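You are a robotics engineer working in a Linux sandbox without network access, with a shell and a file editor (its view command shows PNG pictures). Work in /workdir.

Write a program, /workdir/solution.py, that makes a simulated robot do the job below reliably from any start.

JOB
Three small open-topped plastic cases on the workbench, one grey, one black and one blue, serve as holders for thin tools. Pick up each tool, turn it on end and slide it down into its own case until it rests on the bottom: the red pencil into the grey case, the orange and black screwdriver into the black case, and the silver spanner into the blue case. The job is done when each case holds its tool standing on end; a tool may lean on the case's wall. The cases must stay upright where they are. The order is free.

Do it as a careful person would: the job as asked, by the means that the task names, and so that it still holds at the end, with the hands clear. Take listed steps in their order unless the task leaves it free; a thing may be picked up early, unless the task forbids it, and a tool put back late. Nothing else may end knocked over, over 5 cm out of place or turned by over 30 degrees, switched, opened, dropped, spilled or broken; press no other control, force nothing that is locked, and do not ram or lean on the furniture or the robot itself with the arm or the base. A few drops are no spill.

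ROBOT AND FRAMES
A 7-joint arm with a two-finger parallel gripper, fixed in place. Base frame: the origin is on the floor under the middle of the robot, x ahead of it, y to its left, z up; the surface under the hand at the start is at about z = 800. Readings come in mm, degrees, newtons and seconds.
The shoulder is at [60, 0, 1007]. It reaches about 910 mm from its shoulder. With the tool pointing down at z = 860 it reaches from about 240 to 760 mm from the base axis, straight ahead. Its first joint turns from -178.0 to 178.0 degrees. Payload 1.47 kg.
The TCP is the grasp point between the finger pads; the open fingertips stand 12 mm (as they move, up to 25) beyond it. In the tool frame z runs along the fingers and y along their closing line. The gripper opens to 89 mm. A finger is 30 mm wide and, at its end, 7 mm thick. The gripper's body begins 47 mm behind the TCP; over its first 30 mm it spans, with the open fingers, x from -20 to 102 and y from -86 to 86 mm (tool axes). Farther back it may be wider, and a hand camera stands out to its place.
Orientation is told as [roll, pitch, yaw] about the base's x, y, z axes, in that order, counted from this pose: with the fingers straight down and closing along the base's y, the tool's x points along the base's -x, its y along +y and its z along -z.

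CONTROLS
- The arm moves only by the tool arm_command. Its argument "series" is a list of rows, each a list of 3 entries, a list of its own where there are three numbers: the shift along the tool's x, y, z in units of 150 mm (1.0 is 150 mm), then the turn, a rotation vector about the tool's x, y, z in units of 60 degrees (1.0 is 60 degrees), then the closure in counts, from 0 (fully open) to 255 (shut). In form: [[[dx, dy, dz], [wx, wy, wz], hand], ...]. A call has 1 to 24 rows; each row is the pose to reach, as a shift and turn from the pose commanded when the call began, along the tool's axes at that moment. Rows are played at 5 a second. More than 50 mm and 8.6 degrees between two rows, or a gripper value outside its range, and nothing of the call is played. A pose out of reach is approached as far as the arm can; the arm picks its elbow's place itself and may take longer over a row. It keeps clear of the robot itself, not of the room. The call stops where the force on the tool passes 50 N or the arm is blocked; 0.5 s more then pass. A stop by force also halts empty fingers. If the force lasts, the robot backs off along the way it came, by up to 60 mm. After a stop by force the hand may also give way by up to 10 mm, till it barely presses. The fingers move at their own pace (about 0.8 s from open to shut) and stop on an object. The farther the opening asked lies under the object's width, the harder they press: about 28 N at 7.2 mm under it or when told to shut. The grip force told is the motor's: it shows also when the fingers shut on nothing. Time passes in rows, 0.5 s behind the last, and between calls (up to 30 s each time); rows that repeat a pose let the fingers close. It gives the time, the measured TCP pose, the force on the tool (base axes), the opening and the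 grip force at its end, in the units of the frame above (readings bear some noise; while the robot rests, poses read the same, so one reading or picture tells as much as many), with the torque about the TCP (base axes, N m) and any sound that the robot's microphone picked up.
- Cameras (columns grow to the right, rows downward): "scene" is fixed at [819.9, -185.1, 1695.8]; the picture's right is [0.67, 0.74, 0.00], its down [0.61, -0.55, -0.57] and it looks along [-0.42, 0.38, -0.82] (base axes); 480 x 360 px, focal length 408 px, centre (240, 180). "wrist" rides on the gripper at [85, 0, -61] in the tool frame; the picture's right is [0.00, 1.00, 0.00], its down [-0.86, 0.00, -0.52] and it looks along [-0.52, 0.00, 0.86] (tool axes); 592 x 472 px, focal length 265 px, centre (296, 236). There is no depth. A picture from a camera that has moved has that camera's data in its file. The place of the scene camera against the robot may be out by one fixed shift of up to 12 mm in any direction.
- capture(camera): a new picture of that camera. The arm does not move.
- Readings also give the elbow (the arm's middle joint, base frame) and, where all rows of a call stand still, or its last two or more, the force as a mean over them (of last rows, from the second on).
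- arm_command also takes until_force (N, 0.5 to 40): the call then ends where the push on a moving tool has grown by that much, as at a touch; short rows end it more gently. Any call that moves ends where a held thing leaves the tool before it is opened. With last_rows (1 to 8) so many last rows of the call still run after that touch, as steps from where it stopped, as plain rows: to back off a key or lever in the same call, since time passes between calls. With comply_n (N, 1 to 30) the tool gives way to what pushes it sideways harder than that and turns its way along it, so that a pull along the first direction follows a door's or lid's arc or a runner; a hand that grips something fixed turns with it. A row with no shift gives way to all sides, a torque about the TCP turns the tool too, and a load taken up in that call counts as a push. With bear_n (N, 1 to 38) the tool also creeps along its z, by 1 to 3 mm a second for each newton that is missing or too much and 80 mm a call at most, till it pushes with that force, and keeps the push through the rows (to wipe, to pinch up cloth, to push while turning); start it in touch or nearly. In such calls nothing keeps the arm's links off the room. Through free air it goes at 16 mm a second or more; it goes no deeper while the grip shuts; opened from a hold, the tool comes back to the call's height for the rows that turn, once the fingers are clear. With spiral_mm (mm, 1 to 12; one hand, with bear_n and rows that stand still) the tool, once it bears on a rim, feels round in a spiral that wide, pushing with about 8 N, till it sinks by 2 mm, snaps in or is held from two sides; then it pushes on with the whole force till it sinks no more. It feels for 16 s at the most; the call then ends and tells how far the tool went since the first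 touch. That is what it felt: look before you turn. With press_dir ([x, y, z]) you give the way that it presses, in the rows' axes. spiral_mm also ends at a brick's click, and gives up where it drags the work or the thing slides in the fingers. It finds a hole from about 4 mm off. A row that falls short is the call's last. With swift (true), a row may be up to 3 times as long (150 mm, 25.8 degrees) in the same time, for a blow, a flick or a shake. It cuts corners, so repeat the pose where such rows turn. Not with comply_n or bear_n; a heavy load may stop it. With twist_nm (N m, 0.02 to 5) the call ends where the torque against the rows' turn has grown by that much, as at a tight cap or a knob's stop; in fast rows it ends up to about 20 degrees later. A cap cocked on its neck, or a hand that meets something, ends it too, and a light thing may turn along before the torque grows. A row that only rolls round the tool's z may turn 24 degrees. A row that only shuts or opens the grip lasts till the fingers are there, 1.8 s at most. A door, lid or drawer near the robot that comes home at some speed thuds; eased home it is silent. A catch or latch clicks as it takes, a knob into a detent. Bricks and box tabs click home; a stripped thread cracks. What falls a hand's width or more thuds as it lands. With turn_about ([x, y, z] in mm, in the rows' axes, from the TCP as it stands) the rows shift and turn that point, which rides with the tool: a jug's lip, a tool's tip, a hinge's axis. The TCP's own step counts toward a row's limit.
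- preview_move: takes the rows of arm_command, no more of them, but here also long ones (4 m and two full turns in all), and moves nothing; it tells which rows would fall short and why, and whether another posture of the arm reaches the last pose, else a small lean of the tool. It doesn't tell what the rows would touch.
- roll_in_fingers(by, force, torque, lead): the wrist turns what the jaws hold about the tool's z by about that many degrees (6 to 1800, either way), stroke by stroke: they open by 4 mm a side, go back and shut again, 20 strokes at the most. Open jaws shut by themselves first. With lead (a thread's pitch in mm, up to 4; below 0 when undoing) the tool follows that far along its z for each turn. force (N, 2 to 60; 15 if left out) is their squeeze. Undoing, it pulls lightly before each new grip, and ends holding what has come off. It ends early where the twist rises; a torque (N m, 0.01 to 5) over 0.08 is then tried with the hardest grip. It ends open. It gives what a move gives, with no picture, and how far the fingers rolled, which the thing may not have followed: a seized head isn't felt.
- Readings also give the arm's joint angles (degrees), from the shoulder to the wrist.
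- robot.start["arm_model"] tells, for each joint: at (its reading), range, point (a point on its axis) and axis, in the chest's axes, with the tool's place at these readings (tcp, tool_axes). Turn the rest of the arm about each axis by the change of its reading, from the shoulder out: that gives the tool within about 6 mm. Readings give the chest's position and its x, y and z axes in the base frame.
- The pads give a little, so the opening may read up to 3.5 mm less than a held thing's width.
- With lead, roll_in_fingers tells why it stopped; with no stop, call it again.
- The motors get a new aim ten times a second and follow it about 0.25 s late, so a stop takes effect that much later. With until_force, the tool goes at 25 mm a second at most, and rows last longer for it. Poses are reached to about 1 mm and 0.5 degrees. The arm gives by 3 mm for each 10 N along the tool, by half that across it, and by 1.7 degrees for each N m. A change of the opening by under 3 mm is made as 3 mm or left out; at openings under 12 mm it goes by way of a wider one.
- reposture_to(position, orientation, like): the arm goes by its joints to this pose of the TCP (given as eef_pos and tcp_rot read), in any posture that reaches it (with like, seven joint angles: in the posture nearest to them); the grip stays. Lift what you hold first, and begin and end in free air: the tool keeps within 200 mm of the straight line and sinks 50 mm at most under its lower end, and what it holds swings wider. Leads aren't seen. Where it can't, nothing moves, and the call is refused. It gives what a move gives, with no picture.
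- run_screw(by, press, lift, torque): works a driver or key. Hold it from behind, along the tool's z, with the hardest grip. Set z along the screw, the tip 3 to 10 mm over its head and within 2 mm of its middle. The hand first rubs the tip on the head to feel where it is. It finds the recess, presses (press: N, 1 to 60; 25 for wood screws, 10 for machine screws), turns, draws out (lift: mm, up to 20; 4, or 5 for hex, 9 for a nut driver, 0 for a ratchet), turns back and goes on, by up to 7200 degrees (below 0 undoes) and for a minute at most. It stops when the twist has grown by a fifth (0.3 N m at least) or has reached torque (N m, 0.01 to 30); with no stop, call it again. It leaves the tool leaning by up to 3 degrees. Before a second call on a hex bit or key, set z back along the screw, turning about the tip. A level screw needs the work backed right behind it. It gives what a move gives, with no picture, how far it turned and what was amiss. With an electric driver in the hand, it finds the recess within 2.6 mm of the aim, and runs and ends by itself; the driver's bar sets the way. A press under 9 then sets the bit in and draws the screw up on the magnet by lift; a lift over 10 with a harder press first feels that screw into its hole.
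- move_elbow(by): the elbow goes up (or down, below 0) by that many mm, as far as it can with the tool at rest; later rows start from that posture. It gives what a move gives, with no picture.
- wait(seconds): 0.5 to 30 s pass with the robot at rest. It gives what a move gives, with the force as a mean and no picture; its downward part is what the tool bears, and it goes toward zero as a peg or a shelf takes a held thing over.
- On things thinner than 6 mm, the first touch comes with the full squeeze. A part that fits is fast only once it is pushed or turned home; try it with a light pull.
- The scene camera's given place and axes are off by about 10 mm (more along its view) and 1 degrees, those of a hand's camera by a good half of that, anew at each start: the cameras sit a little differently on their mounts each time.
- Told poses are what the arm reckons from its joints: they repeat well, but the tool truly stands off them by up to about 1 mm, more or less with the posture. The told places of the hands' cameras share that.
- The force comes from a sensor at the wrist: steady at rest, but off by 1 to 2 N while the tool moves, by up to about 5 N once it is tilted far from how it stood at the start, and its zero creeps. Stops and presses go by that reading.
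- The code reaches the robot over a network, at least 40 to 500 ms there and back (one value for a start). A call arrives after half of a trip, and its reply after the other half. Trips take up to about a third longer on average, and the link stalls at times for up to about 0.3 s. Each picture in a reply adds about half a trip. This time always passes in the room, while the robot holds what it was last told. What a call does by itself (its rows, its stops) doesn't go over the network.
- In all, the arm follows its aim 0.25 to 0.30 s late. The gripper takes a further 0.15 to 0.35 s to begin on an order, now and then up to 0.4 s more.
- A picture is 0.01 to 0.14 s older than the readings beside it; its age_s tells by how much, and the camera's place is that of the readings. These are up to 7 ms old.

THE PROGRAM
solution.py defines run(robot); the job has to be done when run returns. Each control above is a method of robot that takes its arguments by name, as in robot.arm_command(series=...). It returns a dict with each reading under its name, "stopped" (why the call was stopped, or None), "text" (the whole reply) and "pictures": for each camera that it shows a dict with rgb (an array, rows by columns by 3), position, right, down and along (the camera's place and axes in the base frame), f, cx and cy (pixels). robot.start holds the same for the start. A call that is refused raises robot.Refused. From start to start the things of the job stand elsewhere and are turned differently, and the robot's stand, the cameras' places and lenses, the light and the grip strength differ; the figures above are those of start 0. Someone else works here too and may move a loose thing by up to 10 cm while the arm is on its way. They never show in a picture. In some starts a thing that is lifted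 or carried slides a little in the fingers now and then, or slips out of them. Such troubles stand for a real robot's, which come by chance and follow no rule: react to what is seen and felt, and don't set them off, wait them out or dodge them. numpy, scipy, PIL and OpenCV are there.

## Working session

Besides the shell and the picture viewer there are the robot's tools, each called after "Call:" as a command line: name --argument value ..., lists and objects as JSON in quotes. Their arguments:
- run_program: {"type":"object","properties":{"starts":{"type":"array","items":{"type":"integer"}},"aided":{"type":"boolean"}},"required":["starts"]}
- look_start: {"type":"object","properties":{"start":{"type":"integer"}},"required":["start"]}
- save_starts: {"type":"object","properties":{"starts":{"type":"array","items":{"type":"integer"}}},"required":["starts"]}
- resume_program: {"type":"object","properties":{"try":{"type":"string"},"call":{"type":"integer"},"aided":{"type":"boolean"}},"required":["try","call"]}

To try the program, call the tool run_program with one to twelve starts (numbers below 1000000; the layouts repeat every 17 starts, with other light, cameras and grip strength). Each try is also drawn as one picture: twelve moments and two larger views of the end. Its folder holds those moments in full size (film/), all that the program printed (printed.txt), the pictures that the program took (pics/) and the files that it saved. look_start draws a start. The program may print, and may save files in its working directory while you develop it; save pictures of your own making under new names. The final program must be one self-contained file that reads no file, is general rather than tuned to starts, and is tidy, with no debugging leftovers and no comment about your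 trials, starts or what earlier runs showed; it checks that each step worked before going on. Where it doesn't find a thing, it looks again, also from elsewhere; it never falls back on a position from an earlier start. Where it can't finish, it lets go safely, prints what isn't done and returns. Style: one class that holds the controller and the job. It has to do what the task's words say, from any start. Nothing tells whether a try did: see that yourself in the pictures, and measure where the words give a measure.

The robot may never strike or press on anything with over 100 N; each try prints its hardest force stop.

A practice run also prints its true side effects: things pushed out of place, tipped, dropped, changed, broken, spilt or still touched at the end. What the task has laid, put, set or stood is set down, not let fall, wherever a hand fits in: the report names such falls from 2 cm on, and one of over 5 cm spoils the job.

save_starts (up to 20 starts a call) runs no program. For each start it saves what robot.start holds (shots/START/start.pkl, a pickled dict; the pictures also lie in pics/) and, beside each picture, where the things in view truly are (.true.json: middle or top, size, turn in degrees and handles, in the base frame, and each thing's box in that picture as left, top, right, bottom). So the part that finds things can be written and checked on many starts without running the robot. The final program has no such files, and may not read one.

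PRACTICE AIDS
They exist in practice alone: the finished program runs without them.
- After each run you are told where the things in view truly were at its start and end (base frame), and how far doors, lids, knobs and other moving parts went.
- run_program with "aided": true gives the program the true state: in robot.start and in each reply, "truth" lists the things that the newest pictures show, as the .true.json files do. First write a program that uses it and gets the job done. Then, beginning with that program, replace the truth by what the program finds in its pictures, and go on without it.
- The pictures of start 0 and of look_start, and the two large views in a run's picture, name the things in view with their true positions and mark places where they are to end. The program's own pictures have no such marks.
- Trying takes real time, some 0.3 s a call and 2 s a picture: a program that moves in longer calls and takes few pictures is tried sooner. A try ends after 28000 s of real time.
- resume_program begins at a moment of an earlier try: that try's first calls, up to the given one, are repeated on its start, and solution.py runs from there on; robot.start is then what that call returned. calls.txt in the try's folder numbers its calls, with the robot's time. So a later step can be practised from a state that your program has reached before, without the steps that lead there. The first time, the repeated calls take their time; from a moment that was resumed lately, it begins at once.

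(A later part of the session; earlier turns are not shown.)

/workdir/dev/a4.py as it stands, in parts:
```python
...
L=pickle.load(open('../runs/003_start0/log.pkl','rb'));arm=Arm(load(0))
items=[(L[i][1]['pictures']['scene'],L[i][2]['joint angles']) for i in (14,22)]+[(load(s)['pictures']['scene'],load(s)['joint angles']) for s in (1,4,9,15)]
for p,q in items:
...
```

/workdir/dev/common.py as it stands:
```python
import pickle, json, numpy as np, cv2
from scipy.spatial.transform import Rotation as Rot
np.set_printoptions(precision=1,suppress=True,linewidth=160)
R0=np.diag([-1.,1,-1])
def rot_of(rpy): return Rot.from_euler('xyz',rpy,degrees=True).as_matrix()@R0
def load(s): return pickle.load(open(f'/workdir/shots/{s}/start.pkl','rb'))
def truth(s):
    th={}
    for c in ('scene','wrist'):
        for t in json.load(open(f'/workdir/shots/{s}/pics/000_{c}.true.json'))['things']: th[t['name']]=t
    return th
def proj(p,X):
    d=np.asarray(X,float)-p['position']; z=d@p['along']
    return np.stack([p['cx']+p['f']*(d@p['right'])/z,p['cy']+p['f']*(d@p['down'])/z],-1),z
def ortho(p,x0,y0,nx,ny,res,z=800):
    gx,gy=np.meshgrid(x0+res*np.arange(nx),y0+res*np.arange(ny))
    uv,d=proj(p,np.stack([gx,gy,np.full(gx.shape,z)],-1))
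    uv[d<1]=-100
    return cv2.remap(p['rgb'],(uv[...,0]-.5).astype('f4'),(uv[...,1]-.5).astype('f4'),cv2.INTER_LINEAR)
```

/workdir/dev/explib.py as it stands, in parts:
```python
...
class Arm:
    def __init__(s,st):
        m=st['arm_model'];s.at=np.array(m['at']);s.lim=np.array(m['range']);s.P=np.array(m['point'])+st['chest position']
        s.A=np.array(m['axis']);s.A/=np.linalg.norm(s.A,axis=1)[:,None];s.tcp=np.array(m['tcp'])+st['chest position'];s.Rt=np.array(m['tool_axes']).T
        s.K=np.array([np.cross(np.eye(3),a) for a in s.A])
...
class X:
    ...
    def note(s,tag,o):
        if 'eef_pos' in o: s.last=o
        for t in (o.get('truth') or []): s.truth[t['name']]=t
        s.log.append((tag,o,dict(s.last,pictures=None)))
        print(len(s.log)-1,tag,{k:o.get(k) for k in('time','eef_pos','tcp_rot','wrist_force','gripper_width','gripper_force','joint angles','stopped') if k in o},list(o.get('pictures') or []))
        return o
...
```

```bash
cd /workdir; cat > dev/p0_head.py <<'E'
"""Stand the pencil, the screwdriver and the spanner on end in their cases.

Each tool is taken from above near one end, the hand is turned level so that the tool hangs
upright, and the tool is lowered into its case until it touches the bottom. Things are found
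with the wrist camera, which is first calibrated on the grain of the bench.
Units are mm, degrees and newtons; places are in the robot's base frame.
"""
import itertools
import warnings

import cv2
import numpy as np
from scipy import ndimage, optimize
from scipy.spatial.transform import Rotation

UP = np.array([0.0, 0.0, 1.0])
HAND_DOWN = np.diag([-1.0, 1.0, -1.0])
FULL_OPENING = 88.8
FINGER_REACH = 25.0

# Outer size of each case: across, along, height.
CASES = {"grey": (44, 75, 131), "black": (71, 75, 106), "blue": (47, 75, 111)}
CASE_WALL = 3.0
CASE_FLOOR = 5.0

# Places along a tool are counted from its middle towards its head (point or open jaw).
# A grip is: place, end that goes down (+1 is the head), width there, width of the end that
# goes down, and a cost for choosing it.
TOOLS = {
    "pencil": dict(case="grey", length=172, width=8, height=8, axis_z=4,
                   grips=[(62, -1, 7.5, 8, 0), (-62, 1, 7.5, 8, 0)]),
    "screwdriver": dict(case="black", length=204, width=34, height=31, axis_z=15,
                        grips=[(-52, 1, 30, 30, 0), (38, -1, 6, 32, 0)]),
    "spanner": dict(case="blue", length=174, width=30, height=9, axis_z=4,
                    grips=[(42, -1, 11, 21, 0), (-44, 1, 11, 30, 0)]),
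}

# Spheres (x, y, z, radius) in the tool frame that cover the gripper, its camera and the wrist.
HAND_SPHERES = np.array(
    [(0, y, -55, 23) for y in (-30, 0, 30)] + [(0, y, -92, 32) for y in (-25, 25)]
    + [(0, 0, -128, 44), (0, 0, -170, 47), (0, 0, -215, 49), (0, 0, -260, 51)]
    + [(-38, 0, -100, 30), (86, 0, -66, 24), (55, 0, -100, 15)], float)
MAST = np.array([-90.0, 170.0])


# ---------------------------------------------------------------- geometry

def heading(angle):
    """Level unit vector(s) at this angle from the x axis."""
    a = np.radians(angle)
    return np.stack([np.cos(a), np.sin(a), np.zeros_like(a)], -1)


def bearing(vector):
    return np.degrees(np.arctan2(vector[1], vector[0]))


def wrap(angle, period=360.0):
    return (angle + period / 2) % period - period / 2


def turn(vector):
    """Rotation matrix of a rotation vector in degrees."""
    return Rotation.from_rotvec(vector, degrees=True).as_matrix()


def hand_frame(azimuth, tilt):
    """Tool axes with the camera's side towards azimuth and the fingers raised that way by tilt."""
    c, s = np.cos(np.radians(tilt)), np.sin(np.radians(tilt))
    x, z = heading(azimuth) * c + UP * s, heading(azimuth) * s - UP * c
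    return np.column_stack([x, np.cross(z, x), z])


def footprint(place, size):
    """Corners of a rectangle of this size at place = (x, y, yaw)."""
    u, v = heading(place[2])[:2] * size[0] / 2, heading(place[2] + 90)[:2] * size[1] / 2
    return np.asarray(place[:2]) + np.array([u + v, v - u, -u - v, u - v])


def box_distance(points, place, size, top):
    """Distance of points from an upright box whose top is at this height."""
    offset = points[..., :2] - np.asarray(place[:2])
    gaps = np.stack([np.abs(offset @ heading(place[2])[:2]) - size[0] / 2,
                     np.abs(offset @ heading(place[2] + 90)[:2]) - size[1] / 2,
                     points[..., 2] - top], -1)
    return np.linalg.norm(np.maximum(gaps, 0), axis=-1) + np.minimum(gaps.max(-1), 0)


def finger_spheres(opening):
    """Spheres in the tool frame that cover the fingers and their links at this opening."""
    half = opening / 2
    tip = FINGER_REACH - 55 + np.sqrt(55 ** 2 - (half - 9) ** 2)
    one_side = [(x, half + y, tip - back, r) for x in (-9, 9)
                for y, back, r in ((4, 7, 7), (6, 22, 9), (12, 40, 12))]
    one_side += [(0, half + 22, tip - 56, 17), (0, 42 + 0.6 * half, -45, 18)]
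    return np.array([(x, side * y, z, r) for x, y, z, r in one_side for side in (-1, 1)])


def shortfall(value, wanted):
    """Cost of a value that lies under the wanted one: 0 at or above it, 1 at zero."""
    return (np.maximum(wanted - value, 0) / wanted) ** 2
E
cat > dev/p2_arm.py <<'E'


# ---------------------------------------------------------------- the robot and its job

class ToolSorter:
    """Controller of the arm and the job that it does."""

    def __init__(self, robot):
        self.robot = robot
        self.state = robot.start
        self.random = np.random.default_rng(0)
        model, chest = robot.start["arm_model"], np.array(robot.start["chest position"])
        self.home = np.array(model["at"])
        self.limits = np.array(model["range"])
        self.pivots = np.array(model["point"]) + chest
        self.axes = np.array(model["axis"])
        self.axes /= np.linalg.norm(self.axes, axis=1, keepdims=True)
        self.home_tcp = np.array(model["tcp"]) + chest
        self.home_frame = np.array(model["tool_axes"]).T
        self.shoulder = self.pivots[1]
        self.opening = FULL_OPENING
        self.bench = 800.0
        self.cases = {}
        self.tools = {}
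        self.filled = set()
        self.held = None
        self.room = None
        self.setup_vision()

    # ------------------------------------------------------------ readings and plain moves

    @property
    def position(self):
        return np.array(self.state["eef_pos"])

    @property
    def frame(self):
        return Rotation.from_euler("xyz", self.state["tcp_rot"], degrees=True).as_matrix() @ HAND_DOWN

    @property
    def joints(self):
        return np.array(self.state["joint angles"])

    def move(self, position, frame=None, step=30.0, **options):
        """Move the TCP on a straight line; False if the move was stopped or fell short."""
        frame = self.frame if frame is None else frame
        closure = int(round(255 * (1 - self.opening / FULL_OPENING)))
        while True:
            shift = self.frame.T @ (position - self.position)
            spin = Rotation.from_matrix(self.frame.T @ frame).as_rotvec(degrees=True)
            count = int(max(np.linalg.norm(shift) / step, np.linalg.norm(spin) / 7)) + 1
            shares = np.minimum(np.arange(1, min(count + 1, 24) + 1) / count, 1)
            rows = [[(shift * k / 150).tolist(), (spin * k / 60).tolist(), closure] for k in shares]
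            self.state = self.robot.arm_command(series=rows, **options)
            if self.state["stopped"] or "out of reach" in self.state["text"]:
                return False
            if shares[-1] == 1:
                return True

    def set_fingers(self, opening):
        self.opening = opening
        row = [[0, 0, 0], [0, 0, 0], int(round(255 * (1 - opening / FULL_OPENING)))]
        self.state = self.robot.arm_command(series=[row] * 3)

    def hop(self, posture):
        """Go by the joints to a nearby posture; False if the robot refuses or is stopped."""
        tcp, frame = (a[0] for a in self.forward(posture)[:2])
        with warnings.catch_warnings():
            warnings.simplefilter("ignore")
            angles = Rotation.from_matrix(frame @ HAND_DOWN).as_euler("xyz", degrees=True)
        try:
            self.state = self.robot.reposture_to(position=tcp.tolist(), orientation=angles.tolist(),
                                                 like=posture.tolist())
        except self.robot.Refused:
            return False
        return not self.state["stopped"]

    # ------------------------------------------------------------ kinematics

    def forward(self, postures):
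        """TCP, tool axes, joint pivots and joint axes for each posture."""
        angles = np.radians(np.atleast_2d(postures) - self.home)
        rotation, shift = np.tile(np.eye(3), (len(angles), 1, 1)), np.zeros((len(angles), 3))
        pivots, axes = [], []
        for angle, pivot, axis in zip(angles.T, self.pivots, self.axes):
            pivots.append(rotation @ pivot + shift)
            axes.append(rotation @ axis)
            cross, angle = np.cross(np.eye(3), axis), angle[:, None, None]
            rotation = rotation @ (np.eye(3) + np.sin(angle) * cross + (1 - np.cos(angle)) * (cross @ cross))
            shift = pivots[-1] - rotation @ pivot
        return (rotation @ self.home_tcp + shift, rotation @ self.home_frame,
                np.stack(pivots, 1), np.stack(axes, 1))

    def inverse(self, positions, frames, seeds, rounds=25):
        """Postures near the seeds that reach the poses, and which of them do."""
        postures = np.array(np.atleast_2d(seeds), float)
        for _ in range(rounds):
            tcp, frame, pivots, axes = self.forward(postures)
            twist = Rotation.from_matrix(frames @ frame.transpose(0, 2, 1)).as_rotvec()
            error = np.hstack([(positions - tcp) / 300, twist])
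            jacobian = np.concatenate([np.cross(axes, tcp[:, None] - pivots) / 300, axes], 2)
            normal = jacobian.transpose(0, 2, 1) @ jacobian + 1e-3 * np.eye(6)
            change = np.degrees(jacobian @ np.linalg.solve(normal, error[..., None]))[..., 0]
            change /= np.maximum(1, np.abs(change).max(1, keepdims=True) / 30)
            postures = np.clip(postures + change, self.limits[:, 0] + 3, self.limits[:, 1] - 3)
        return postures, np.linalg.norm(error, axis=1) < 3e-3

    def postures_for(self, positions, frames, tries):
        """Elbow-up postures for a list of poses, with the index of the pose that each reaches."""
        index = np.repeat(np.arange(len(positions)), tries)
        positions, frames = np.array(positions)[index], np.array(frames)[index]
        wrists = positions - frames[:, :, 2] * 247 - self.shoulder
        seeds = self.random.uniform([-25, -10, -35, 60, -140, 40, -160], [25, 45, 35, 130, 140, 100, 160],
                                    (len(index), 7))
        seeds[:, 0] += bearing(wrists.T) - 0.7 * seeds[:, 2]
        seeds[:, 4] *= np.clip(1.2 + frames[:, 2, 2], 0, 1)
        postures, reached = self.inverse(positions, frames, seeds)
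        reached &= (postures[:, 5] > 10) & (np.abs(postures[:, 2]) < 95) & (np.abs(postures[:, 0]) < 150)
        return postures[reached], index[reached]

    def awkwardness(self, postures):
        """Cost of postures near a joint's end, a straight elbow or wrist, or with a low elbow."""
        margin = np.minimum(postures - self.limits[:, 0], self.limits[:, 1] - postures)
        margin[:, 3] = np.minimum(margin[:, 3] + 12, postures[:, 3] - 22)
        margin[:, 5] = np.minimum(margin[:, 5], postures[:, 5])
        elbow = self.forward(postures)[2][:, 3]
        return (4 * shortfall(margin, 28).sum(1) + (postures[:, 2] / 110) ** 2
                + shortfall(elbow[:, 2] - self.shoulder[2], 120))

    # ------------------------------------------------------------ keeping clear

    def obstacles(self, without=(), filled=None):
        """Known things as boxes (place, size, top); a filled case counts with its tool."""
        filled = self.filled if filled is None else filled
        boxes = []
        for name, tool in TOOLS.items():
            case = tool["case"]
            if case in self.cases and case not in without:
                size = np.array(CASES[case])
                boxes.append((self.cases[case], size, self.bench + size[2]))
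                if name in filled:
                    boxes.append((self.cases[case], size + 0.3 * tool["length"],
                                  self.bench + CASE_FLOOR + tool["length"]))
            if name in self.tools and name not in filled and name not in without:
                boxes.append((self.tools[name], (tool["length"], tool["width"]), self.bench + tool["height"]))
        return boxes

    def held_spheres(self):
        if self.held is None:
            return np.zeros((0, 4))
        tool = TOOLS[self.held["name"]]
        centres = self.held["foot"] + np.linspace(0, tool["length"], 8)[:, None] * self.held["axis"]
        return np.column_stack([centres, np.full(8, tool["width"] / 2 + 5)])

    def clearances(self, postures, boxes, opening, carrying=True):
        """Least gap of each posture to the boxes, the bench and the robot, and to unknown ground."""
        tcp, frame, pivots, axes = self.forward(postures)
        fingers = finger_spheres(opening)
        local = np.vstack([fingers, HAND_SPHERES] + [self.held_spheres()] * carrying)
        forearm = pivots[:, 4, None] - axes[:, 4, None] * np.arange(0, 343, 85)[:, None]
        centres = np.concatenate([tcp[:, None] + local[:, :3] @ frame.transpose(0, 2, 1),
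                                  forearm, pivots[:, 3, None]], 1)
        radii = np.concatenate([local[:, 3], [62] * 5, [85]])
        gaps = np.linalg.norm(centres[..., :2] - MAST, axis=-1) - 35
        for box in boxes:
            gaps = np.minimum(gaps, box_distance(centres, *box))
        beyond_fingers, hand = slice(len(fingers), None), slice(0, len(local) + 1)
        gaps[:, beyond_fingers] = np.minimum(gaps[:, beyond_fingers], centres[:, beyond_fingers, 2] - self.bench)
        trunk = box_distance(centres[:, hand], (*self.shoulder[:2], 0), (0, 0), self.shoulder[2]) - 85
        gaps[:, hand] = np.minimum(gaps[:, hand], trunk)
        return (gaps - radii).min(1), (self.free_ground(centres) - radii).min(1)

    def free_ground(self, points):
        """Level distance of points from ground that is not known to be free of tall things."""
        cells = (points[..., :2] - MAP_ORIGIN) / MAP_CELL
        return ndimage.map_coordinates(self.room, [cells[..., 1], cells[..., 0]], order=1, mode="nearest")

    def survey_room(self):
        """Free ground is the space between the robot and the job's things, and bare bench."""
        corners = [self.shoulder[:2] + 390 * heading(np.arange(0.0, 360, 20))[:, :2]]
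        corners += [footprint(place, np.add(size[:2], 60)) for place, size, _ in self.obstacles(filled=())]
        corners.append(self.home_tcp[:2] + 130 * heading(np.arange(0.0, 360, 45))[:, :2])
        outline = cv2.convexHull(np.int32((np.vstack(corners) - MAP_ORIGIN) / MAP_CELL))
        free = cv2.fillConvexPoly(np.uint8(self.bare), outline, 1) > 0
        self.room = MAP_CELL * (ndimage.distance_transform_edt(free) - ndimage.distance_transform_edt(~free))

    def risk(self, postures, boxes, opening, wanted, carrying=True):
        """Cost of postures that come nearer than wanted to anything."""
        gap, ground = self.clearances(postures, boxes, opening, carrying)
        return 8 * shortfall(gap, wanted) + 100 * (gap < 2) + 3 * shortfall(ground + 10, 40)

    def route(self, goal):
        """Cheapest way by the joints to the goal, straight or over one stop; with its cost."""
        start, boxes = self.joints, self.obstacles()
        stops = (start + goal) / 2 + self.random.normal(size=(150, 7)) * [15, 15, 10, 15, 25, 20, 45]
        stops[:75] += (goal - start) * self.random.uniform(-0.5, 0.5, (75, 7))
        stops[::2, 1] -= 15
        stops[0] = (start + goal) / 2
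        stops = np.clip(stops, self.limits[:, 0] + 8, self.limits[:, 1] - 8)
        stops[1:, 5] = np.maximum(stops[1:, 5], 20)
        share = np.linspace(0, 1, 14)[:, None, None]
        paths = np.concatenate([start + (stops - start) * share, stops + (goal - stops) * share[1:]])
        risks = self.risk(paths.reshape(-1, 7), boxes, self.spread(), 60).reshape(len(paths), -1)
        risks = np.maximum(risks - np.linspace(risks[0], risks[-1], len(risks)) ** 0.5 * 0, 0)
        costs = risks.mean(0) * 3 + risks.max(0) + np.abs(np.diff(paths, axis=0)).max(2).sum(0) / 200
        if self.held:
            tcp = self.forward(paths.reshape(-1, 7))[0].reshape(len(paths), -1, 3)
            costs += self.drop_cost(tcp).mean(0)
        costs[0] -= 0.3
        best = np.argmin(costs)
        return ([goal] if best == 0 else [stops[best], goal]), costs[best]

    def drop_cost(self, points):
        """Cost of carrying a tool high, or away from the part of the bench where the things stand."""
        outline = cv2.convexHull(np.float32([box[0][:2] for box in self.obstacles()] + [self.held["from"]]))[:, 0]
        starts, sides = outline, np.roll(outline, -1, 0) - outline
        offsets = points[..., None, :2] - starts
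        along = np.clip((offsets * sides).sum(-1) / np.maximum((sides ** 2).sum(-1), 1), 0, 1)
        distance = np.linalg.norm(offsets - along[..., None] * sides, axis=-1).min(-1)
        inside = (sides[:, 0] * offsets[..., 1] - sides[:, 1] * offsets[..., 0] > 0).all(-1)
        return (distance * ~inside / 70) ** 2 + (np.maximum(points[..., 2] - self.bench - 250, 0) / 120) ** 2

    def spread(self):
        return self.state["gripper_width"]

    def travel(self, goal):
        """Take the arm to a posture through free air; False if it did not get there."""
        for _ in range(3):
            stops, cost = self.route(goal)
            if cost < 100 and all(self.follow(stop) for stop in stops):
                return True
            if self.held and not self.gripping():
                break
        return False

    def follow(self, goal):
        """Go straight by the joints, in hops short enough for the robot to take as they are."""
        start = self.joints
        count = int((np.abs(goal - start) / [50, 40, 50, 40, 50, 40, 100]).max()) + 1
        for posture in np.linspace(start, goal, count + 1)[1:]:
            if not self.hop(posture) or np.abs(self.joints - posture).max() > 25:
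                return False
            if self.held and not self.gripping():
                return False
        return True

    def gripping(self):
        return self.state["gripper_width"] > 2.5

    # ------------------------------------------------------------ planning

    def plan_pick(self, name, filled=None):
        """Best way to take a tool from the bench for each of its grips, cheapest first."""
        tool, place = TOOLS[name], self.tools[name]
        boxes = self.obstacles([name], filled)
        plans = []
        for grip in tool["grips"]:
            position, frame = self.grip_pose(name, grip)
            opening = grip[2] + 22
            low, _ = self.postures_for([position], [frame], 40)
            if not len(low):
                continue
            high, reached = self.inverse(position + UP * HOVER, frame, low, 8)
            costs = (self.awkwardness(low) + self.awkwardness(high) + 100 * ~reached + grip[4]
                     + np.maximum(self.risk(low, boxes, opening, 25, False),
                                  self.risk(high, boxes, opening, 25, False)))
            costs += np.abs(high - self.joints).max(1) / 1000
            best = np.argmin(costs)
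            plans.append(dict(grip=grip, opening=opening, posture=high[best], cost=costs[best]))
        return sorted(plans, key=lambda plan: plan["cost"])

    def grip_pose(self, name, grip):
        """Pose of the hand on the bench round the tool, its camera towards the end that stays up."""
        x, y, yaw = self.tools[name]
        position = np.array([x, y, self.bench + FINGER_REACH]) + heading(yaw) * grip[0]
        return position, hand_frame(yaw + (180 if grip[1] > 0 else 0), 0)

    def upright_pose(self, case, azimuth, foot, axis, height):
        """Pose of the hand that holds a tool upright over a case with its foot at this height."""
        frame = hand_frame(azimuth, 90 - np.degrees(np.arctan2(-axis[2], axis[0])))
        return np.array([*self.cases[case][:2], height]) - frame @ foot, frame

    def plan_insertion(self, name, grip, foot, axis, filled=None):
        """Best side from which to lower a held tool into its case."""
        case = TOOLS[name]["case"]
        place, size = self.cases[case], CASES[case]
        boxes = self.obstacles([name, case], filled)
        azimuths = bearing(np.subtract(place[:2], self.shoulder[:2])) + np.arange(-75, 76, 7.5)
        poses = [self.upright_pose(case, a, foot, axis, self.bench + CASE_FLOOR) for a in azimuths]
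        low, index = self.postures_for(*zip(*poses), 16)
        if not len(low):
            return None
        positions, frames = (np.array(part)[index] for part in zip(*poses))
        high, rises = self.inverse(positions + UP * (size[2] + ABOVE_RIM), frames, low, 8)
        back, leaves = self.inverse(positions + RETREAT @ frames.transpose(0, 2, 1), frames, low, 8)
        skew = np.radians(azimuths[index] + 90 - place[2])
        half = grip[3] / 2 * np.abs([np.cos(skew), np.sin(skew)]) + 4 * np.abs([np.sin(skew), np.cos(skew)])
        play = (np.array(size[:2])[:, None] / 2 - CASE_WALL - half).min(0)
        costs = (self.awkwardness(low) + self.awkwardness(high) + 100 * ~(rises & leaves)
                 + 6 * shortfall(play, 14) + ((azimuths[index] - azimuths.mean()) / 90) ** 2
                 + np.max([self.risk(q, boxes, grip[2] + 30, 35, False) for q in (low, high, back)], 0))
        costs += np.abs(high - self.joints).max(1) / 1000
        best = np.argmin(costs)
        return dict(azimuth=azimuths[index[best]], posture=high[best], cost=costs[best])

    def as_gripped(self, name, grip):
        """Foot and upward axis, in the tool frame, of a tool just taken from the bench."""
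        tool = TOOLS[name]
        foot = np.array([grip[0] * grip[1] - tool["length"] / 2, 0, FINGER_REACH + 1 - tool["axis_z"]])
        return foot, np.array([1.0, 0, 0])

    def plan_tool(self, name, filled=None):
        """The pick that is cheapest together with the insertion that follows it."""
        plans = self.plan_pick(name, filled)
        for plan in plans:
            insertion = self.plan_insertion(name, plan["grip"], *self.as_gripped(name, plan["grip"]), filled)
            plan["cost"] += insertion["cost"] if insertion else 1000
            plan["then"] = insertion
        return min(plans, key=lambda plan: plan["cost"], default=None)

    def next_tool(self, names):
        """The tool to begin with so that filled cases are least in the way of the others."""
        costs = {}

        def cost(name, before):
            key = (name, frozenset(before))
            if key not in costs:
                plan = self.plan_tool(name, self.filled | set(before))
                costs[key] = plan["cost"] if plan else 1000
            return costs[key]

        if len(names) == 1:
            return names[0]
        return min(itertools.permutations(names),
                   key=lambda order: sum(cost(n, order[:i]) * 0.95 ** i for i, n in enumerate(order)))[0]

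    def plan_view(self, target, distances, onward=None, unlike=()):
        """Posture from which the wrist camera has the target in the open part of its picture."""
        outward = bearing(target - self.shoulder)
        poses, costs = [], []
        for side, slant, distance, (roll, row) in itertools.product(
                (-40, -20, 0, 20, 40), (10, 25, 40, 55), distances,
                [(0, 22), (180, 12)] + [(90, 15), (-90, 15)] * (self.held is None)):
            sight = heading(outward + side) * np.sin(np.radians(slant)) - UP * np.cos(np.radians(slant))
            right = heading(outward + side - 90)
            camera = np.column_stack([right, np.cross(sight, right), sight]) @ turn([0, 0, roll]) @ turn([-row, 0, 0])
            frame = camera @ self.mount_frame.T
            poses.append((target - sight * distance - frame @ self.mount_place, frame))
            costs.append((slant / 45) ** 2 + distance / 250 + sum(3 * shortfall(np.linalg.norm(sight - s), 0.5) for s in unlike))
        postures, index = self.postures_for(*zip(*poses), 4)
        if not len(postures):
            return None
        costs = (np.array(costs)[index] + self.awkwardness(postures)
                 + self.risk(postures, self.obstacles(), self.spread(), 70)
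                 + np.abs(postures - self.joints).max(1) / 150)
        tcp = self.forward(postures)[0]
        costs += 5 * shortfall(tcp[:, 2] - self.bench, 200)
        if onward is not None:
            costs += np.abs(postures - onward).max(1) / 60
        if self.held:
            costs += self.drop_cost(tcp)
        best = np.argmin(costs)
        return postures[best] if costs[best] < 100 else None
E
cat >> dev/p0_head.py <<'E'
E
python3 - <<'E'
s=open('/workdir/dev/p0_head.py').read()
s=s.replace('''MAST = np.array([-90.0, 170.0])
''','''MAST = np.array([-90.0, 170.0])

HOVER = 70.0
ABOVE_RIM = 25.0
RETREAT = np.array([30.0, 0.0, -75.0])

MAP_ORIGIN = np.array([-500.0, -1100.0])
MAP_CELL = 5.0
MAP_SHAPE = (440, 340)
''')
open('/workdir/dev/p0_head.py','w').write(s)
E
cat > dev/p3_stub.py <<'E'

    def setup_vision(self):
        p = self.robot.start["pictures"]["wrist"]
        self.mount_place = self.frame.T @ (p["position"] - self.position)
        self.mount_frame = self.frame.T @ np.column_stack([p["right"], p["down"], p["along"]])
        self.bare = np.zeros(MAP_SHAPE, bool)
E
cat > dev/plan_test.py <<'E'
from common import *
import time,types,sys
src=''.join(open(f).read() for f in('p0_head.py','p2_arm.py','p3_stub.py'));M=types.ModuleType('m');exec(src,M.__dict__)
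NAMES={'pencil':'pencil','cross screwdriver':'screwdriver','spanner':'spanner','rivet case':'grey','drill bit case':'black','driver bit case':'blue'}
for s in range(17):
    S=M.ToolSorter(types.SimpleNamespace(start=load(s)))
    for n,t in truth(s).items():
        if n in NAMES: (S.cases if 'case' in n else S.tools)[NAMES[n]]=np.array([*t['centre'][:2],t['yaw']])
    S.survey_room();t0=time.time();left=list(M.TOOLS)
    while left:
        n=S.next_tool(left);left.remove(n);pk=S.plan_pick(n);p=S.plan_tool(n);i=p['then']
        c=S.cases[M.TOOLS[n]['case']]
        print(s,n[:4],[(q['grip'][1],round(float(q['cost']),1)) for q in pk],'->',p['grip'][1],p['posture'].round(),'ins %.1f dev %.0f'%(i['cost'],i['azimuth']-M.bearing(c[:2]-[60,0])),i['posture'].round())
        S.filled.add(n)
print(time.time()-t0)
E
cd dev; OMP_NUM_THREADS=1 python3 plan_test.py | sed 's/\. / /g; s/  */ /g'
```

```text
0 scre [(1, 0.0), (-1, 0.2)] -> 1 [ 58 -1 -0 131 -0 50 -84.] ins 0.5 dev 53 [ -18 -11 6 142 93 88 -131.]
0 span [(1, 1.8), (-1, 108.7)] -> 1 [-11 7 -1 120 0 52 90.] ins 2.9 dev -37 [ 39 13 11 116 -116 65 134.]
0 penc [(-1, 8.3), (1, 116.8)] -> -1 [ 52 35 0 79 -0 65 -114.] ins 1.0 dev 23 [ 37 -10 -50 131 131 41 -149.]
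1 span [(-1, 0.1), (1, 2.0)] -> -1 [ 32 32 1 85 -0 63 -70.] ins 0.3 dev 22 [ 55 37 -10 81 133 41 -134.]
1 scre [(1, 0.1), (-1, 0.2)] -> 1 [ 33 30 20 90 -11 62 -148.] ins 0.3 dev 37 [ 47 15 3 111 114 59 -132.]
1 penc [(-1, 1.0), (1, 14.4)] -> -1 [109 7 -40 123 6 52 156.] ins 0.4 dev -30 [ 36 27 8 91 -121 49 128.]
2 span [(-1, 0.1), (1, 1.0)] -> -1 [ 40 11 -0 116 0 53 -79.] ins 0.5 dev 45 [ 51 10 -13 121 107 74 -133.]
2 penc [(1, 7.7), (-1, 149.8)] -> 1 [ 87 22 -2 101 1 58 -84.] ins 0.6 dev 23 [ 63 14 -34 111 134 48 -136.]
2 scre [(-1, 2.9), (1, 158.5)] -> -1 [ 98 -10 -32 139 -7 50 -162.] ins 0.5 dev -30 [ 73 25 7 98 -125 52 134.]
3 penc [(-1, 0.2), (1, 12.2)] -> -1 [ 8 -4 -2 134 -0 50 109.] ins 0.3 dev 38 [ -50 8 3 117 112 61 -131.]
3 scre [(-1, 0.3), (1, 0.5)] -> -1 [ 10 -26 1 154 1 52 118.] ins 0.7 dev 30 [ 33 -6 -36 136 122 55 -143.]
3 span [(1, 0.7), (-1, 2.0)] -> 1 [-34 2 -24 127 1 51 153.] ins 0.9 dev -52 [ 21 -7 -3 141 -92 88 134.]
4 scre [(1, 0.5), (-1, 110.4)] -> 1 [ 53 12 -27 117 7 53 152.] ins 0.4 dev -23 [ 55 38 12 77 -131 39 130.]
4 penc [(1, 0.3), (-1, 107.4)] -> 1 [ 28 19 44 111 -16 56 -149.] ins 0.3 dev 30 [ 51 26 -16 93 123 51 -127.]
4 span [(-1, 0.3), (1, 130.4)] -> -1 [ 48 30 -13 89 7 62 148.] ins 0.7 dev -38 [ 47 24 -1 100 -114 59 132.]
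5 penc [(-1, 0.2), (1, 2.9)] -> -1 [80 49 -1 56 1 75 57.] ins 0.5 dev -38 [ 43 6 11 119 -113 63 131.]
5 scre [(-1, 0.1), (1, 0.2)] -> -1 [ 68 8 -1 119 0 52 -127.] ins 0.2 dev 23 [ 78 45 -15 68 131 39 -126.]
5 span [(1, 0.2), (-1, 178.6)] -> 1 [ 35 2 10 128 -0 51 -150.] ins 2.0 dev -22 [ 51 37 5 80 -131 39 135.]
6 scre [(-1, 0.1), (1, 0.2)] -> -1 [ 61 -2 2 132 0 50 -125.] ins 0.3 dev 30 [ 83 14 -21 114 127 57 -137.]
6 span [(-1, 0.5), (1, 7.0)] -> -1 [ -10 3 33 126 -2 51 -153.] ins 0.6 dev -37 [ 57 5 19 127 -115 67 136.]
6 penc [(-1, 1.4), (1, 3.9)] -> 1 [88 24 -1 98 1 59 5.] ins 0.4 dev 23 [ 55 16 -29 108 134 47 -136.]
7 scre [(1, 0.1), (-1, 0.2)] -> 1 [ 16 3 -5 126 0 51 -82.] ins 0.3 dev 37 [ -22 8 3 120 114 62 -134.]
7 penc [(-1, 0.1), (1, 126.9)] -> -1 [ 39 -14 -1 144 -0 50 -126.] ins 0.4 dev 30 [ -24 8 -18 117 123 54 -134.]
7 span [(-1, 0.1), (1, 1.8)] -> -1 [-34 9 -2 118 1 53 -79.] ins 0.7 dev 45 [ 9 2 -15 131 105 75 -134.]
8 penc [(-1, 0.2), (1, 9.9)] -> -1 [ 45 -4 -2 134 -0 50 99.] ins 0.5 dev -37 [ -8 1 12 125 -112 63 131.]
8 scre [(-1, 0.1), (1, 0.8)] -> -1 [ 27 -9 0 139 0 50 -13.] ins 0.6 dev -22 [ -3 11 42 120 -137 52 141.]
8 span [(1, 0.1), (-1, 3.7)] -> 1 [ 4 3 -1 126 0 51 -101.] ins 0.5 dev 53 [ -3 6 -5 126 97 83 -132.]
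9 scre [(1, 0.1), (-1, 3.8)] -> 1 [ 43 14 -4 112 1 54 -12.] ins 0.2 dev 23 [ 46 27 -10 93 133 42 -137.]
9 penc [(1, 0.3), (-1, 9.7)] -> 1 [ 60 1 -9 129 0 51 150.] ins 0.7 dev 23 [ 33 29 -23 90 133 44 -130.]
9 span [(1, 0.1), (-1, 0.2)] -> -1 [ 28 21 -3 102 1 57 124.] ins 2.0 dev -22 [ 14 21 26 106 -137 50 139.]
10 scre [(-1, 0.1), (1, 0.2)] -> 1 [ 41 0 -0 129 0 50 54.] ins 0.5 dev 45 [ 44 34 -2 84 106 64 -121.]
10 span [(1, 0.1), (-1, 0.3)] -> 1 [ 40 40 2 72 -1 68 -58.] ins 0.9 dev -23 [ 28 6 42 126 -136 52 145.]
10 penc [(-1, 1.4), (1, 190.2)] -> -1 [ 15 3 48 127 -3 51 -171.] ins 0.4 dev -23 [ 30 30 5 85 -129 38 133.]
11 span [(-1, 0.2), (1, 117.8)] -> -1 [-10 6 -0 123 0 52 83.] ins 1.2 dev -30 [ 24 13 15 116 -126 57 138.]
11 penc [(-1, 0.4), (1, 14.6)] -> -1 [ 52 8 -19 120 4 52 150.] ins 0.6 dev 22 [ 15 2 -33 123 133 46 -142.]
11 scre [(1, 0.2), (-1, 0.2)] -> 1 [ 22 -8 0 138 0 50 -65.] ins 0.4 dev 45 [ -3 -6 -9 136 103 74 -132.]
12 span [(-1, 0.0), (1, 7.4)] -> -1 [ 18 4 0 125 -0 51 -123.] ins 0.4 dev 30 [ 42 20 -18 107 127 57 -135.]
12 penc [(1, 1.6), (-1, 14.4)] -> 1 [110 21 -54 113 20 56 156.] ins 0.5 dev -37 [ 20 6 15 120 -113 63 131.]
12 scre [(1, 3.0), (-1, 128.9)] -> 1 [ 35 22 1 101 -1 58 -118.] ins 0.5 dev -37 [ 60 9 4 118 -115 62 133.]
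13 scre [(1, 0.1), (-1, 0.2)] -> 1 [ 55 16 0 109 -0 55 -100.] ins 0.5 dev -22 [ 61 40 13 73 -130 38 128.]
13 penc [(-1, 0.2), (1, 9.0)] -> -1 [70 37 1 77 -0 66 86.] ins 0.5 dev -37 [ 49 11 -3 113 -112 60 130.]
13 span [(-1, 0.4), (1, 5.2)] -> -1 [ 42 4 -12 125 1 51 151.] ins 0.7 dev -52 [ 68 26 6 99 -102 78 126.]
14 span [(-1, 0.0), (1, 0.2)] -> -1 [ 44 15 -1 110 0 55 -122.] ins 1.0 dev -15 [ 30 41 19 75 -145 34 136.]
14 penc [(1, 1.7), (-1, 14.3)] -> 1 [ 70 34 -4 82 3 64 117.] ins 1.6 dev 15 [ 42 26 -16 91 143 34 -141.]
14 scre [(1, 0.1), (-1, 0.2)] -> 1 [ 71 23 0 99 -0 58 -57.] ins 0.3 dev 38 [ 45 15 -1 111 115 60 -132.]
15 scre [(1, 0.2), (-1, 0.4)] -> 1 [51 24 -2 97 1 59 17.] ins 0.2 dev 23 [ 67 34 -10 82 132 40 -133.]
15 span [(-1, 0.1), (1, 2.0)] -> -1 [ 41 35 -3 80 2 65 -86.] ins 0.8 dev 38 [ 40 35 1 85 112 55 -127.]
15 penc [(1, 2.1), (-1, 157.4)] -> 1 [ 74 33 1 84 -1 64 -127.] ins 0.4 dev -30 [ 32 21 7 99 -122 50 131.]
16 span [(1, 0.2), (-1, 3.9)] -> 1 [-57 29 2 90 -1 61 -97.] ins 0.4 dev -45 [ -13 3 8 129 -105 75 134.]
16 penc [(-1, 0.1), (1, 1.6)] -> -1 [-33 -22 0 151 -0 51 143.] ins 0.4 dev 30 [ -44 12 -17 112 123 54 -133.]
16 scre [(-1, 0.1), (1, 0.5)] -> -1 [-57 4 0 124 -0 51 118.] ins 0.9 dev -30 [ -14 13 13 115 -126 56 138.]
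5.744549036026001
```

```bash
cd /workdir; cat > dev/wrap.py <<'E'


# ---- development wrapper
import pickle as _pk, time as _tm
_NAMES={'pencil':'pencil','cross screwdriver':'screwdriver','spanner':'spanner','rivet case':'grey','drill bit case':'black','driver bit case':'blue'}
class _Spy:
    def __init__(s,r):
        s.r=r;s.Refused=r.Refused;s.log=[];s.tag='start';s.truth={};s.last=r.start;s.job=None;s.n=0
        if 'arm_model' not in r.start:
            r.start['arm_model']=_pk.load(open('/workdir/shots/0/start.pkl','rb'))['arm_model']
        s.start=r.start;s.note('start',{},r.start)
    def note(s,name,k,o):
        if 'eef_pos' in o: s.last={a:b for a,b in o.items() if a not in('pictures','truth')}
        tr={_NAMES[t['name']]:t for t in (o.get('truth') or []) if t['name'] in _NAMES} if o.get('pictures') else {}
        s.truth.update(tr)
        import sys
        f=sys._getframe(2);st=[]
        while f: st.append(f.f_code.co_name);f=f.f_back
        j=s.job
        s.log.append(dict(n=s.n,call=name,args={a:b for a,b in k.items() if a!='series'},stack=st[:st.index('run')] if 'run' in st else st,state=s.last,pictures=o.get('pictures'),truth=tr,
                          held=dict(j.held) if j and j.held else None,stopped=o.get('stopped'),cpu=_tm.process_time()))
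        if o.get('stopped') and 'as was asked' not in o['stopped'] or 'out of reach' in o['text'] or 'sound' in o['text']:
            print('   !',s.n,name,s.last['time'],[l for l in o['text'].split('\n') if 'stop' in l or 'reach' in l or 'sound' in l])
    def __getattr__(s,name):
        def call(**k):
            try: o=getattr(s.r,name)(**k)
            except s.Refused as e: print('   ! refused',name,e);raise
            s.n+=1;s.note(name,k,o);return o
        return call
def run(robot):
    np.set_printoptions(precision=1,suppress=True,linewidth=170)
    spy=_Spy(robot)
    try:
        spy.job=ToolSorter(spy);spy.job.work()
    finally:
        for e in spy.log:
            for p in (e['pictures'] or {}).values(): p['rgb']=np.asarray(p['rgb'])
        _pk.dump(spy.log,open('log.pkl','wb'))
E
cat > dev/p4_aided.py <<'E'

    def snap(self, camera="wrist"):
        self.robot.capture(camera=camera)
        for n, t in self.robot.log[-1]['truth'].items():
            place = np.array([*t['centre'][:2], t['yaw']], float)
            d = self.cases if n in CASES else self.tools
            if n in self.filled or (self.held and self.held['name'] == n): continue
            if n in d and np.abs(d[n] - place)[:2].max() > 2: print('   MOVED', n, d[n], place, self.state['time'], self.position, self.robot.n)
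            d[n] = place

    def look(self, target, distances, **k):
        q = self.plan_view(target, distances, **k)
        if q is None or not self.travel(q): print('   no view', target, q)
        self.snap()

    def in_hand(self, tag):
        self.snap()
        n = self.held['name']; t = self.robot.log[-1]['truth'].get(n)
        if t: print('  ', tag, self.robot.n, 'centre in hand', self.frame.T @ (t['centre'] - self.position), 'tilt', t['tilt'], 'w', self.state['gripper_width'], self.state['torque'])
        else: print('  ', tag, 'not seen', self.state['gripper_width'])

    def work(self):
        for n, t in self.robot.truth.items():
            (self.cases if n in CASES else self.tools)[n] = np.array([*t['centre'][:2], t['yaw']], float)
        self.survey_room()
        p = self.robot.start['pictures']['scene']
        centre = p['position'] + p['along'] * (self.bench - p['position'][2]) / p['along'][2]
        mid = np.mean([v[:2] for v in [*self.cases.values(), *self.tools.values()]], 0)
        print('centre', centre, 'things', mid)
        out = bearing(mid - self.shoulder[:2])
        for a, r in ((-22, 0), (0, -90), (22, 0), (0, 110)):
            self.look(np.array([60, 0, self.bench]) + heading(out + a) * (np.linalg.norm(mid - [60, 0]) + r), (400, 470, 540))
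        left = list(TOOLS)
        while left:
            n = self.next_tool(left); left.remove(n); tool = TOOLS[n]; case = tool['case']
            for attempt in range(3):
                self.look(np.array([*self.tools[n][:2], self.bench]), (260, 320, 400))
                plan = self.plan_tool(n); grip = plan['grip']
                print(n, grip, round(plan['cost'], 1), self.state['time'])
                self.set_fingers(60)
                if not self.travel(plan['posture']): print('   no travel'); continue
                before = self.tools[n].copy(); self.snap()
                if np.abs(before - self.tools[n]).max() > 4: self.move(self.position + UP * 100); continue
                pos, frame = self.grip_pose(n, grip)
                self.set_fingers(plan['opening'])
                self.move(pos + UP * 10, frame); self.snap()
                self.move(pos - UP * 8, frame, step=3, until_force=2.5); z = self.position[2]
                self.move(self.position + UP * 0.8, frame)
                self.set_fingers(0)
                print('   touch', z, 'now', self.position - pos, 'w', self.state['gripper_width'], self.state['gripper_force'])
                foot, axis = self.as_gripped(n, grip)
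                self.held = dict(name=n, foot=foot, axis=axis, grip=grip, **{'from': pos[:2]})
                self.in_hand('gripped')
                self.move(pos + UP * HOVER, frame); self.in_hand('lifted')
                ok = self.gripping()
                if ok:
                    self.look(np.array([*self.cases[case][:2], self.bench + 90]), (280, 350, 430), onward=plan['then']['posture']); self.in_hand('view')
                    ins = self.plan_insertion(n, grip, foot, axis)
                    saved = self.cases[case]
                    ok = self.gripping() and self.travel(ins['posture'])
                if ok:
                    self.in_hand('over'); self.snap('scene')
                    rim = self.bench + CASES[case][2]
                    self.move(*self.upright_pose(case, ins['azimuth'], foot, axis, rim - 25), step=5, until_force=2); print('   ', self.state['stopped'])
                    self.in_hand('in')
                    self.move(*self.upright_pose(case, ins['azimuth'], foot, axis, self.bench - 8), step=5, until_force=2)
                    print('    foot z', (self.position + self.frame @ foot)[2], self.state['wrist_force'], bool(self.state['stopped']))
                    self.in_hand('down')
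                    self.held = None; self.filled.add(n)
                    self.set_fingers(grip[2] + 30); self.snap()
                    self.move(self.position + self.frame @ RETREAT, step=10); self.snap()
                    self.move(self.position + UP * 70)
                    self.look(np.array([*self.cases[case][:2], self.bench + 110]), (280, 350, 430))
                    t = self.robot.truth[n]; print('    result', t['centre'], t['tilt'], t['foot_top_z'], self.robot.truth[case]['centre'], saved)
                    self.set_fingers(FULL_OPENING)
                    break
                print('   LOST', self.state['time'], self.position)
                self.held = None; self.set_fingers(FULL_OPENING); self.snap('scene'); self.snap()
E
sed -i 's/        risks = np.maximum(risks - np.linspace.*//' dev/p2_arm.py
cat dev/p0_head.py dev/p2_arm.py dev/p3_stub.py dev/p4_aided.py dev/wrap.py > solution.py
```

```text
(no output)
```

Call:
run_program --starts '[0,2]' --aided true

```text
start 0: the program ran to its end; ended at 177 s after 135 calls; force stops 0; side effects: none; picture: runs/005_start0/film.png
truly, at the start (base frame, mm): pencil middle [508.0, 484.0, 804.0], turned 166.0 degrees; rivet case middle [660.0, -52.0, 865.0], turned -81.0 degrees; cross screwdriver middle [332.0, 336.0, 815.0], turned -38.0 degrees; drill bit case middle [484.0, 170.0, 853.0], turned -84.0 degrees; spanner middle [543.0, -61.0, 804.0], turned 77.0 degrees; driver bit case middle [614.0, 360.0, 855.0], turned -73.0 degrees
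truly, at the end (base frame, mm): pencil middle [660.0, -53.0, 890.0], turned -177.0 degrees; rivet case middle [660.0, -52.0, 865.0], turned -81.0 degrees; cross screwdriver middle [479.0, 151.0, 894.0], turned 82.0 degrees; drill bit case middle [484.0, 169.0, 853.0], turned -84.0 degrees; spanner middle [599.0, 357.0, 880.0], turned 6.0 degrees; driver bit case middle [612.0, 359.0, 855.0], turned -72.0 degrees; feeder jar middle [766.0, -30.0, 886.0], turned 180.0 degrees; feeder jar lid middle [766.0, -30.0, 807.0], turned 180.0 degrees; sandpaper middle [595.0, -343.0, 801.0], its own corners [[674.0, -318.0, 800.0], [582.0, -261.0, 800.0], [516.0, -368.0, 800.0], [608.0, -424.0, 800.0]], 100% lying open; feeder jar lid middle [867.0, 22.0, 807.0], turned 180.0 degrees
centre [363.7 226.4 800. ] things [523.5 206.2]
screwdriver (-52, 1, 30, 30, 0) 0.6 15.4
   MOVED screwdriver [332. 336. -38.] [407. 334. -35.] 20.6 [290.7 368.2 894.9] 13
   MOVED screwdriver [407. 334. -35.] [415. 333. -35.] 24.6 [404.5 261.5 975.1] 16
screwdriver (-52, 1, 30, 30, 0) 0.5 24.6
   touch 823.0 now [0.5 0.6 0.2] w 33.2 27.4
   gripped 26 centre in hand [-52.8  -0.5   9.9] tilt 1 w 33.2 [-0.06, 0.08, -0.01]
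   lifted 28 centre in hand [-52.5  -0.    9.8] tilt 1 w 33.2 [0.04, -0.04, -0.01]
   view 32 centre in hand [-52.4  -0.7   8.9] tilt 9 w 33.2 [0.08, 0.01, -0.03]
   over 37 centre in hand [-51.1   1.1   8.6] tilt 90 w 33.2 [0.0, 0.0, 0.03]
    None
   in 40 centre in hand [-51.5   1.5   8.1] tilt 90 w 33.2 [-0.07, 0.02, -0.05]
    foot z 803.7963413207465 [-0.1, -0.4, 0.4] True
   down 42 centre in hand [-51.8   1.3   7.9] tilt 90 w 33.2 [0.03, -0.02, 0.0]
    result [479.0, 151.0, 894.0] 114 [793.0, 994.0] [484.0, 169.0, 853.0] [484. 170. -84.]
spanner (-44, 1, 11, 30, 0) 4.6 69.8
   touch 825.2 now [-0.1  0.2  1.2] w 13.2 28.2
   gripped 66 centre in hand [-43.6   0.6  22.4] tilt 1 w 13.2 [0.06, -0.04, -0.01]
   lifted 68 centre in hand [-43.2   0.5  22.5] tilt 1 w 13.2 [0.01, 0.02, 0.0]
   view 74 centre in hand [-41.5   0.6  26.5] tilt 26 w 12.8 [0.09, -0.01, 0.04]
   over 78 centre in hand [-42.1   2.5  19.9] tilt 95 w 12.8 [-0.01, 0.04, -0.02]
    None
   in 81 centre in hand [-42.3   3.1  19.8] tilt 95 w 12.8 [-0.01, 0.05, 0.04]
    foot z 802.4 [-0.4, 0.1, 0.6] True
   down 83 centre in hand [-42.4   2.2  20. ] tilt 95 w 12.8 [-0.02, -0.02, 0.02]
    result [599.0, 357.0, 880.0] 121 [803.0, 957.0] [612.0, 359.0, 855.0] [614. 360. -73.]
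pencil (62, -1, 7.5, 8, 0) 9.8 129.1
   touch 825.7 now [0.1 0.  1.4] w 7.2 28.3
   gripped 110 centre in hand [-62.1  -0.8  22.7] tilt 2 w 7.2 [0.05, -0.02, 0.0]
   lifted 112 centre in hand [-62.    0.1  23. ] tilt 2 w 7.2 [0.0, -0.02, -0.01]
   view 116 centre in hand [-61.1  -0.1  23. ] tilt 21 w 7.2 [-0.03, -0.05, 0.0]
   over 120 centre in hand [-60.7   2.1  22. ] tilt 90 w 7.2 [0.0, -0.03, 0.01]
    None
   in 123 centre in hand [-61.4   1.6  21.7] tilt 90 w 7.2 [-0.01, 0.02, 0.01]
    foot z 803.2 [-0.5, -0.3, 0.5] True
   down 125 centre in hand [-61.2   1.7  21.6] tilt 90 w 7.2 [-0.01, 0.0, 0.04]
    result [660.0, -53.0, 890.0] 90 [804.0, 976.0] [660.0, -52.0, 865.0] [660. -52. -81.]

start 2: the program ran to its end; ended at 210 s after 146 calls; force stops 0; side effects: none; picture: runs/005_start2/film.png
truly, at the start (base frame, mm): pencil middle [160.0, 552.0, 804.0], turned -10.0 degrees; rivet case middle [601.0, 455.0, 865.0], turned -153.0 degrees; cross screwdriver middle [247.0, 389.0, 815.0], turned -127.0 degrees; drill bit case middle [321.0, 696.0, 853.0], turned 93.0 degrees; spanner middle [469.0, 284.0, 804.0], turned 118.0 degrees; driver bit case middle [363.0, 530.0, 855.0], turned 133.0 degrees
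truly, at the end (base frame, mm): pencil middle [601.0, 478.0, 888.0], turned -85.0 degrees; rivet case middle [601.0, 456.0, 865.0], turned -153.0 degrees; cross screwdriver middle [123.0, 523.0, 812.0], turned -149.0 degrees; drill bit case middle [321.0, 696.0, 853.0], turned 93.0 degrees; spanner middle [373.0, 531.0, 880.0], turned 13.0 degrees; driver bit case middle [361.0, 529.0, 855.0], turned 132.0 degrees
0. 528. 130.] 54.7 [369.1 509.9 926.5] 37
    result [373.0, 531.0, 880.0] 90 [797.0, 963.0] [361.0, 529.0, 855.0] [363. 530. 133.]
pencil (-62, 1, 7.5, 8, 0) 8.2 73.2
   touch 825.2 now [-0.1  0.1  0.8] w 7.6 27.9
   gripped 57 centre in hand [-62.2  -0.2  21.7] tilt 1 w 7.6 [0.05, 0.1, 0.01]
   lifted 59 centre in hand [-62.7   0.2  21.7] tilt 1 w 7.6 [0.1, 0.04, 0.01]
   view 65 centre in hand [-62.4   0.7  22.6] tilt 20 w 7.6 [0.04, -0.12, -0.02]
   over 69 centre in hand [-62.2   1.3  22.7] tilt 91 w 7.6 [0.34, -0.17, -0.4]
    None
   in 72 centre in hand [-62.5   0.9  22.2] tilt 91 w 7.6 [0.32, -0.16, -0.43]
    foot z 804.4 [-2.2, 0.8, -1.9] True
   down 74 centre in hand [-62.4   1.1  22.2] tilt 91 w 7.6 [0.33, -0.19, -0.39]
    result [601.0, 478.0, 888.0] 79 [803.0, 972.0] [601.0, 456.0, 865.0] [ 601.  455. -153.]
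screwdriver (38, -1, 6, 32, 0) 3.4 137.0
   touch 825.1 now [-0.1 -0.7  1.2] w 6.1 27.3
   gripped 99 centre in hand [-39.2  -0.5  11.2] tilt 0 w 6.1 [0.06, 0.0, 0.02]
   ! 100 arm_command 154.2 ['stopped in row 4: the held thing left the tool; the commanded pose is now the measured one']
   lifted 101 centre in hand [-31.5   3.3  80.6] tilt 0 w 0.0 [0.02, -0.05, 0.0]
   LOST 154.2 [224.6 358.8 895.5]
   MOVED screwdriver [ 247.  389. -127.] [ 241.  386. -132.] 156.7 [224.5 358.9 895.5] 103
screwdriver (38, -1, 6, 32, 0) 1.8 161.0
   touch 824.9 now [ 0.2 -0.2  1. ] w 6.1 27.0
   gripped 118 centre in hand [-37.2  -0.4  11. ] tilt 0 w 6.1 [-0.02, 0.07, 0.01]
   lifted 120 centre in hand [-38.   -0.4  11. ] tilt 0 w 6.1 [-0.03, 0.04, 0.0]
   no view [321. 696. 890.] [83.1 18.9 -9.6 80.7 -5.5 63.3 26.7]
   view 122 centre in hand [-38.   -0.4  11. ] tilt 0 w 6.1 [-0.03, 0.04, 0.0]
   LOST 177.9 [215.3 358.  895.1]
   MOVED screwdriver [ 241.  386. -132.] [ 211.  390. -134.] 182.6 [215.5 358.1 894.8] 124
screwdriver (38, -1, 6, 32, 0) 0.9 185.4
   touch 825.1 now [0.1 0.3 0.7] w 5.7 26.9
   gripped 137 centre in hand [-37.7   3.8  13.9] tilt 103 w 5.7 [-0.03, 0.02, 0.0]
   lifted 139 centre in hand [-38.    3.1  13.8] tilt 103 w 5.7 [0.01, 0.1, 0.01]
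   ! 141 reposture_to 205.6 ['stopped: the held thing left the tool; the commanded pose is now the measured one']
   no view [321. 696. 890.] [ 81.3   3.5  -3.2 112.3 -26.6  36.5  46.3]
   view 143 centre in hand [234.5   9.6 141.8] tilt 101 w 0.0 [-0.06, -0.23, -0.09]
   LOST 205.6 [224.8 350.1 998.9]
   MOVED screwdriver [ 211.  390. -134.] [ 123.  523. -149.] 208.8 [224.6 349.6 997.8] 145
```

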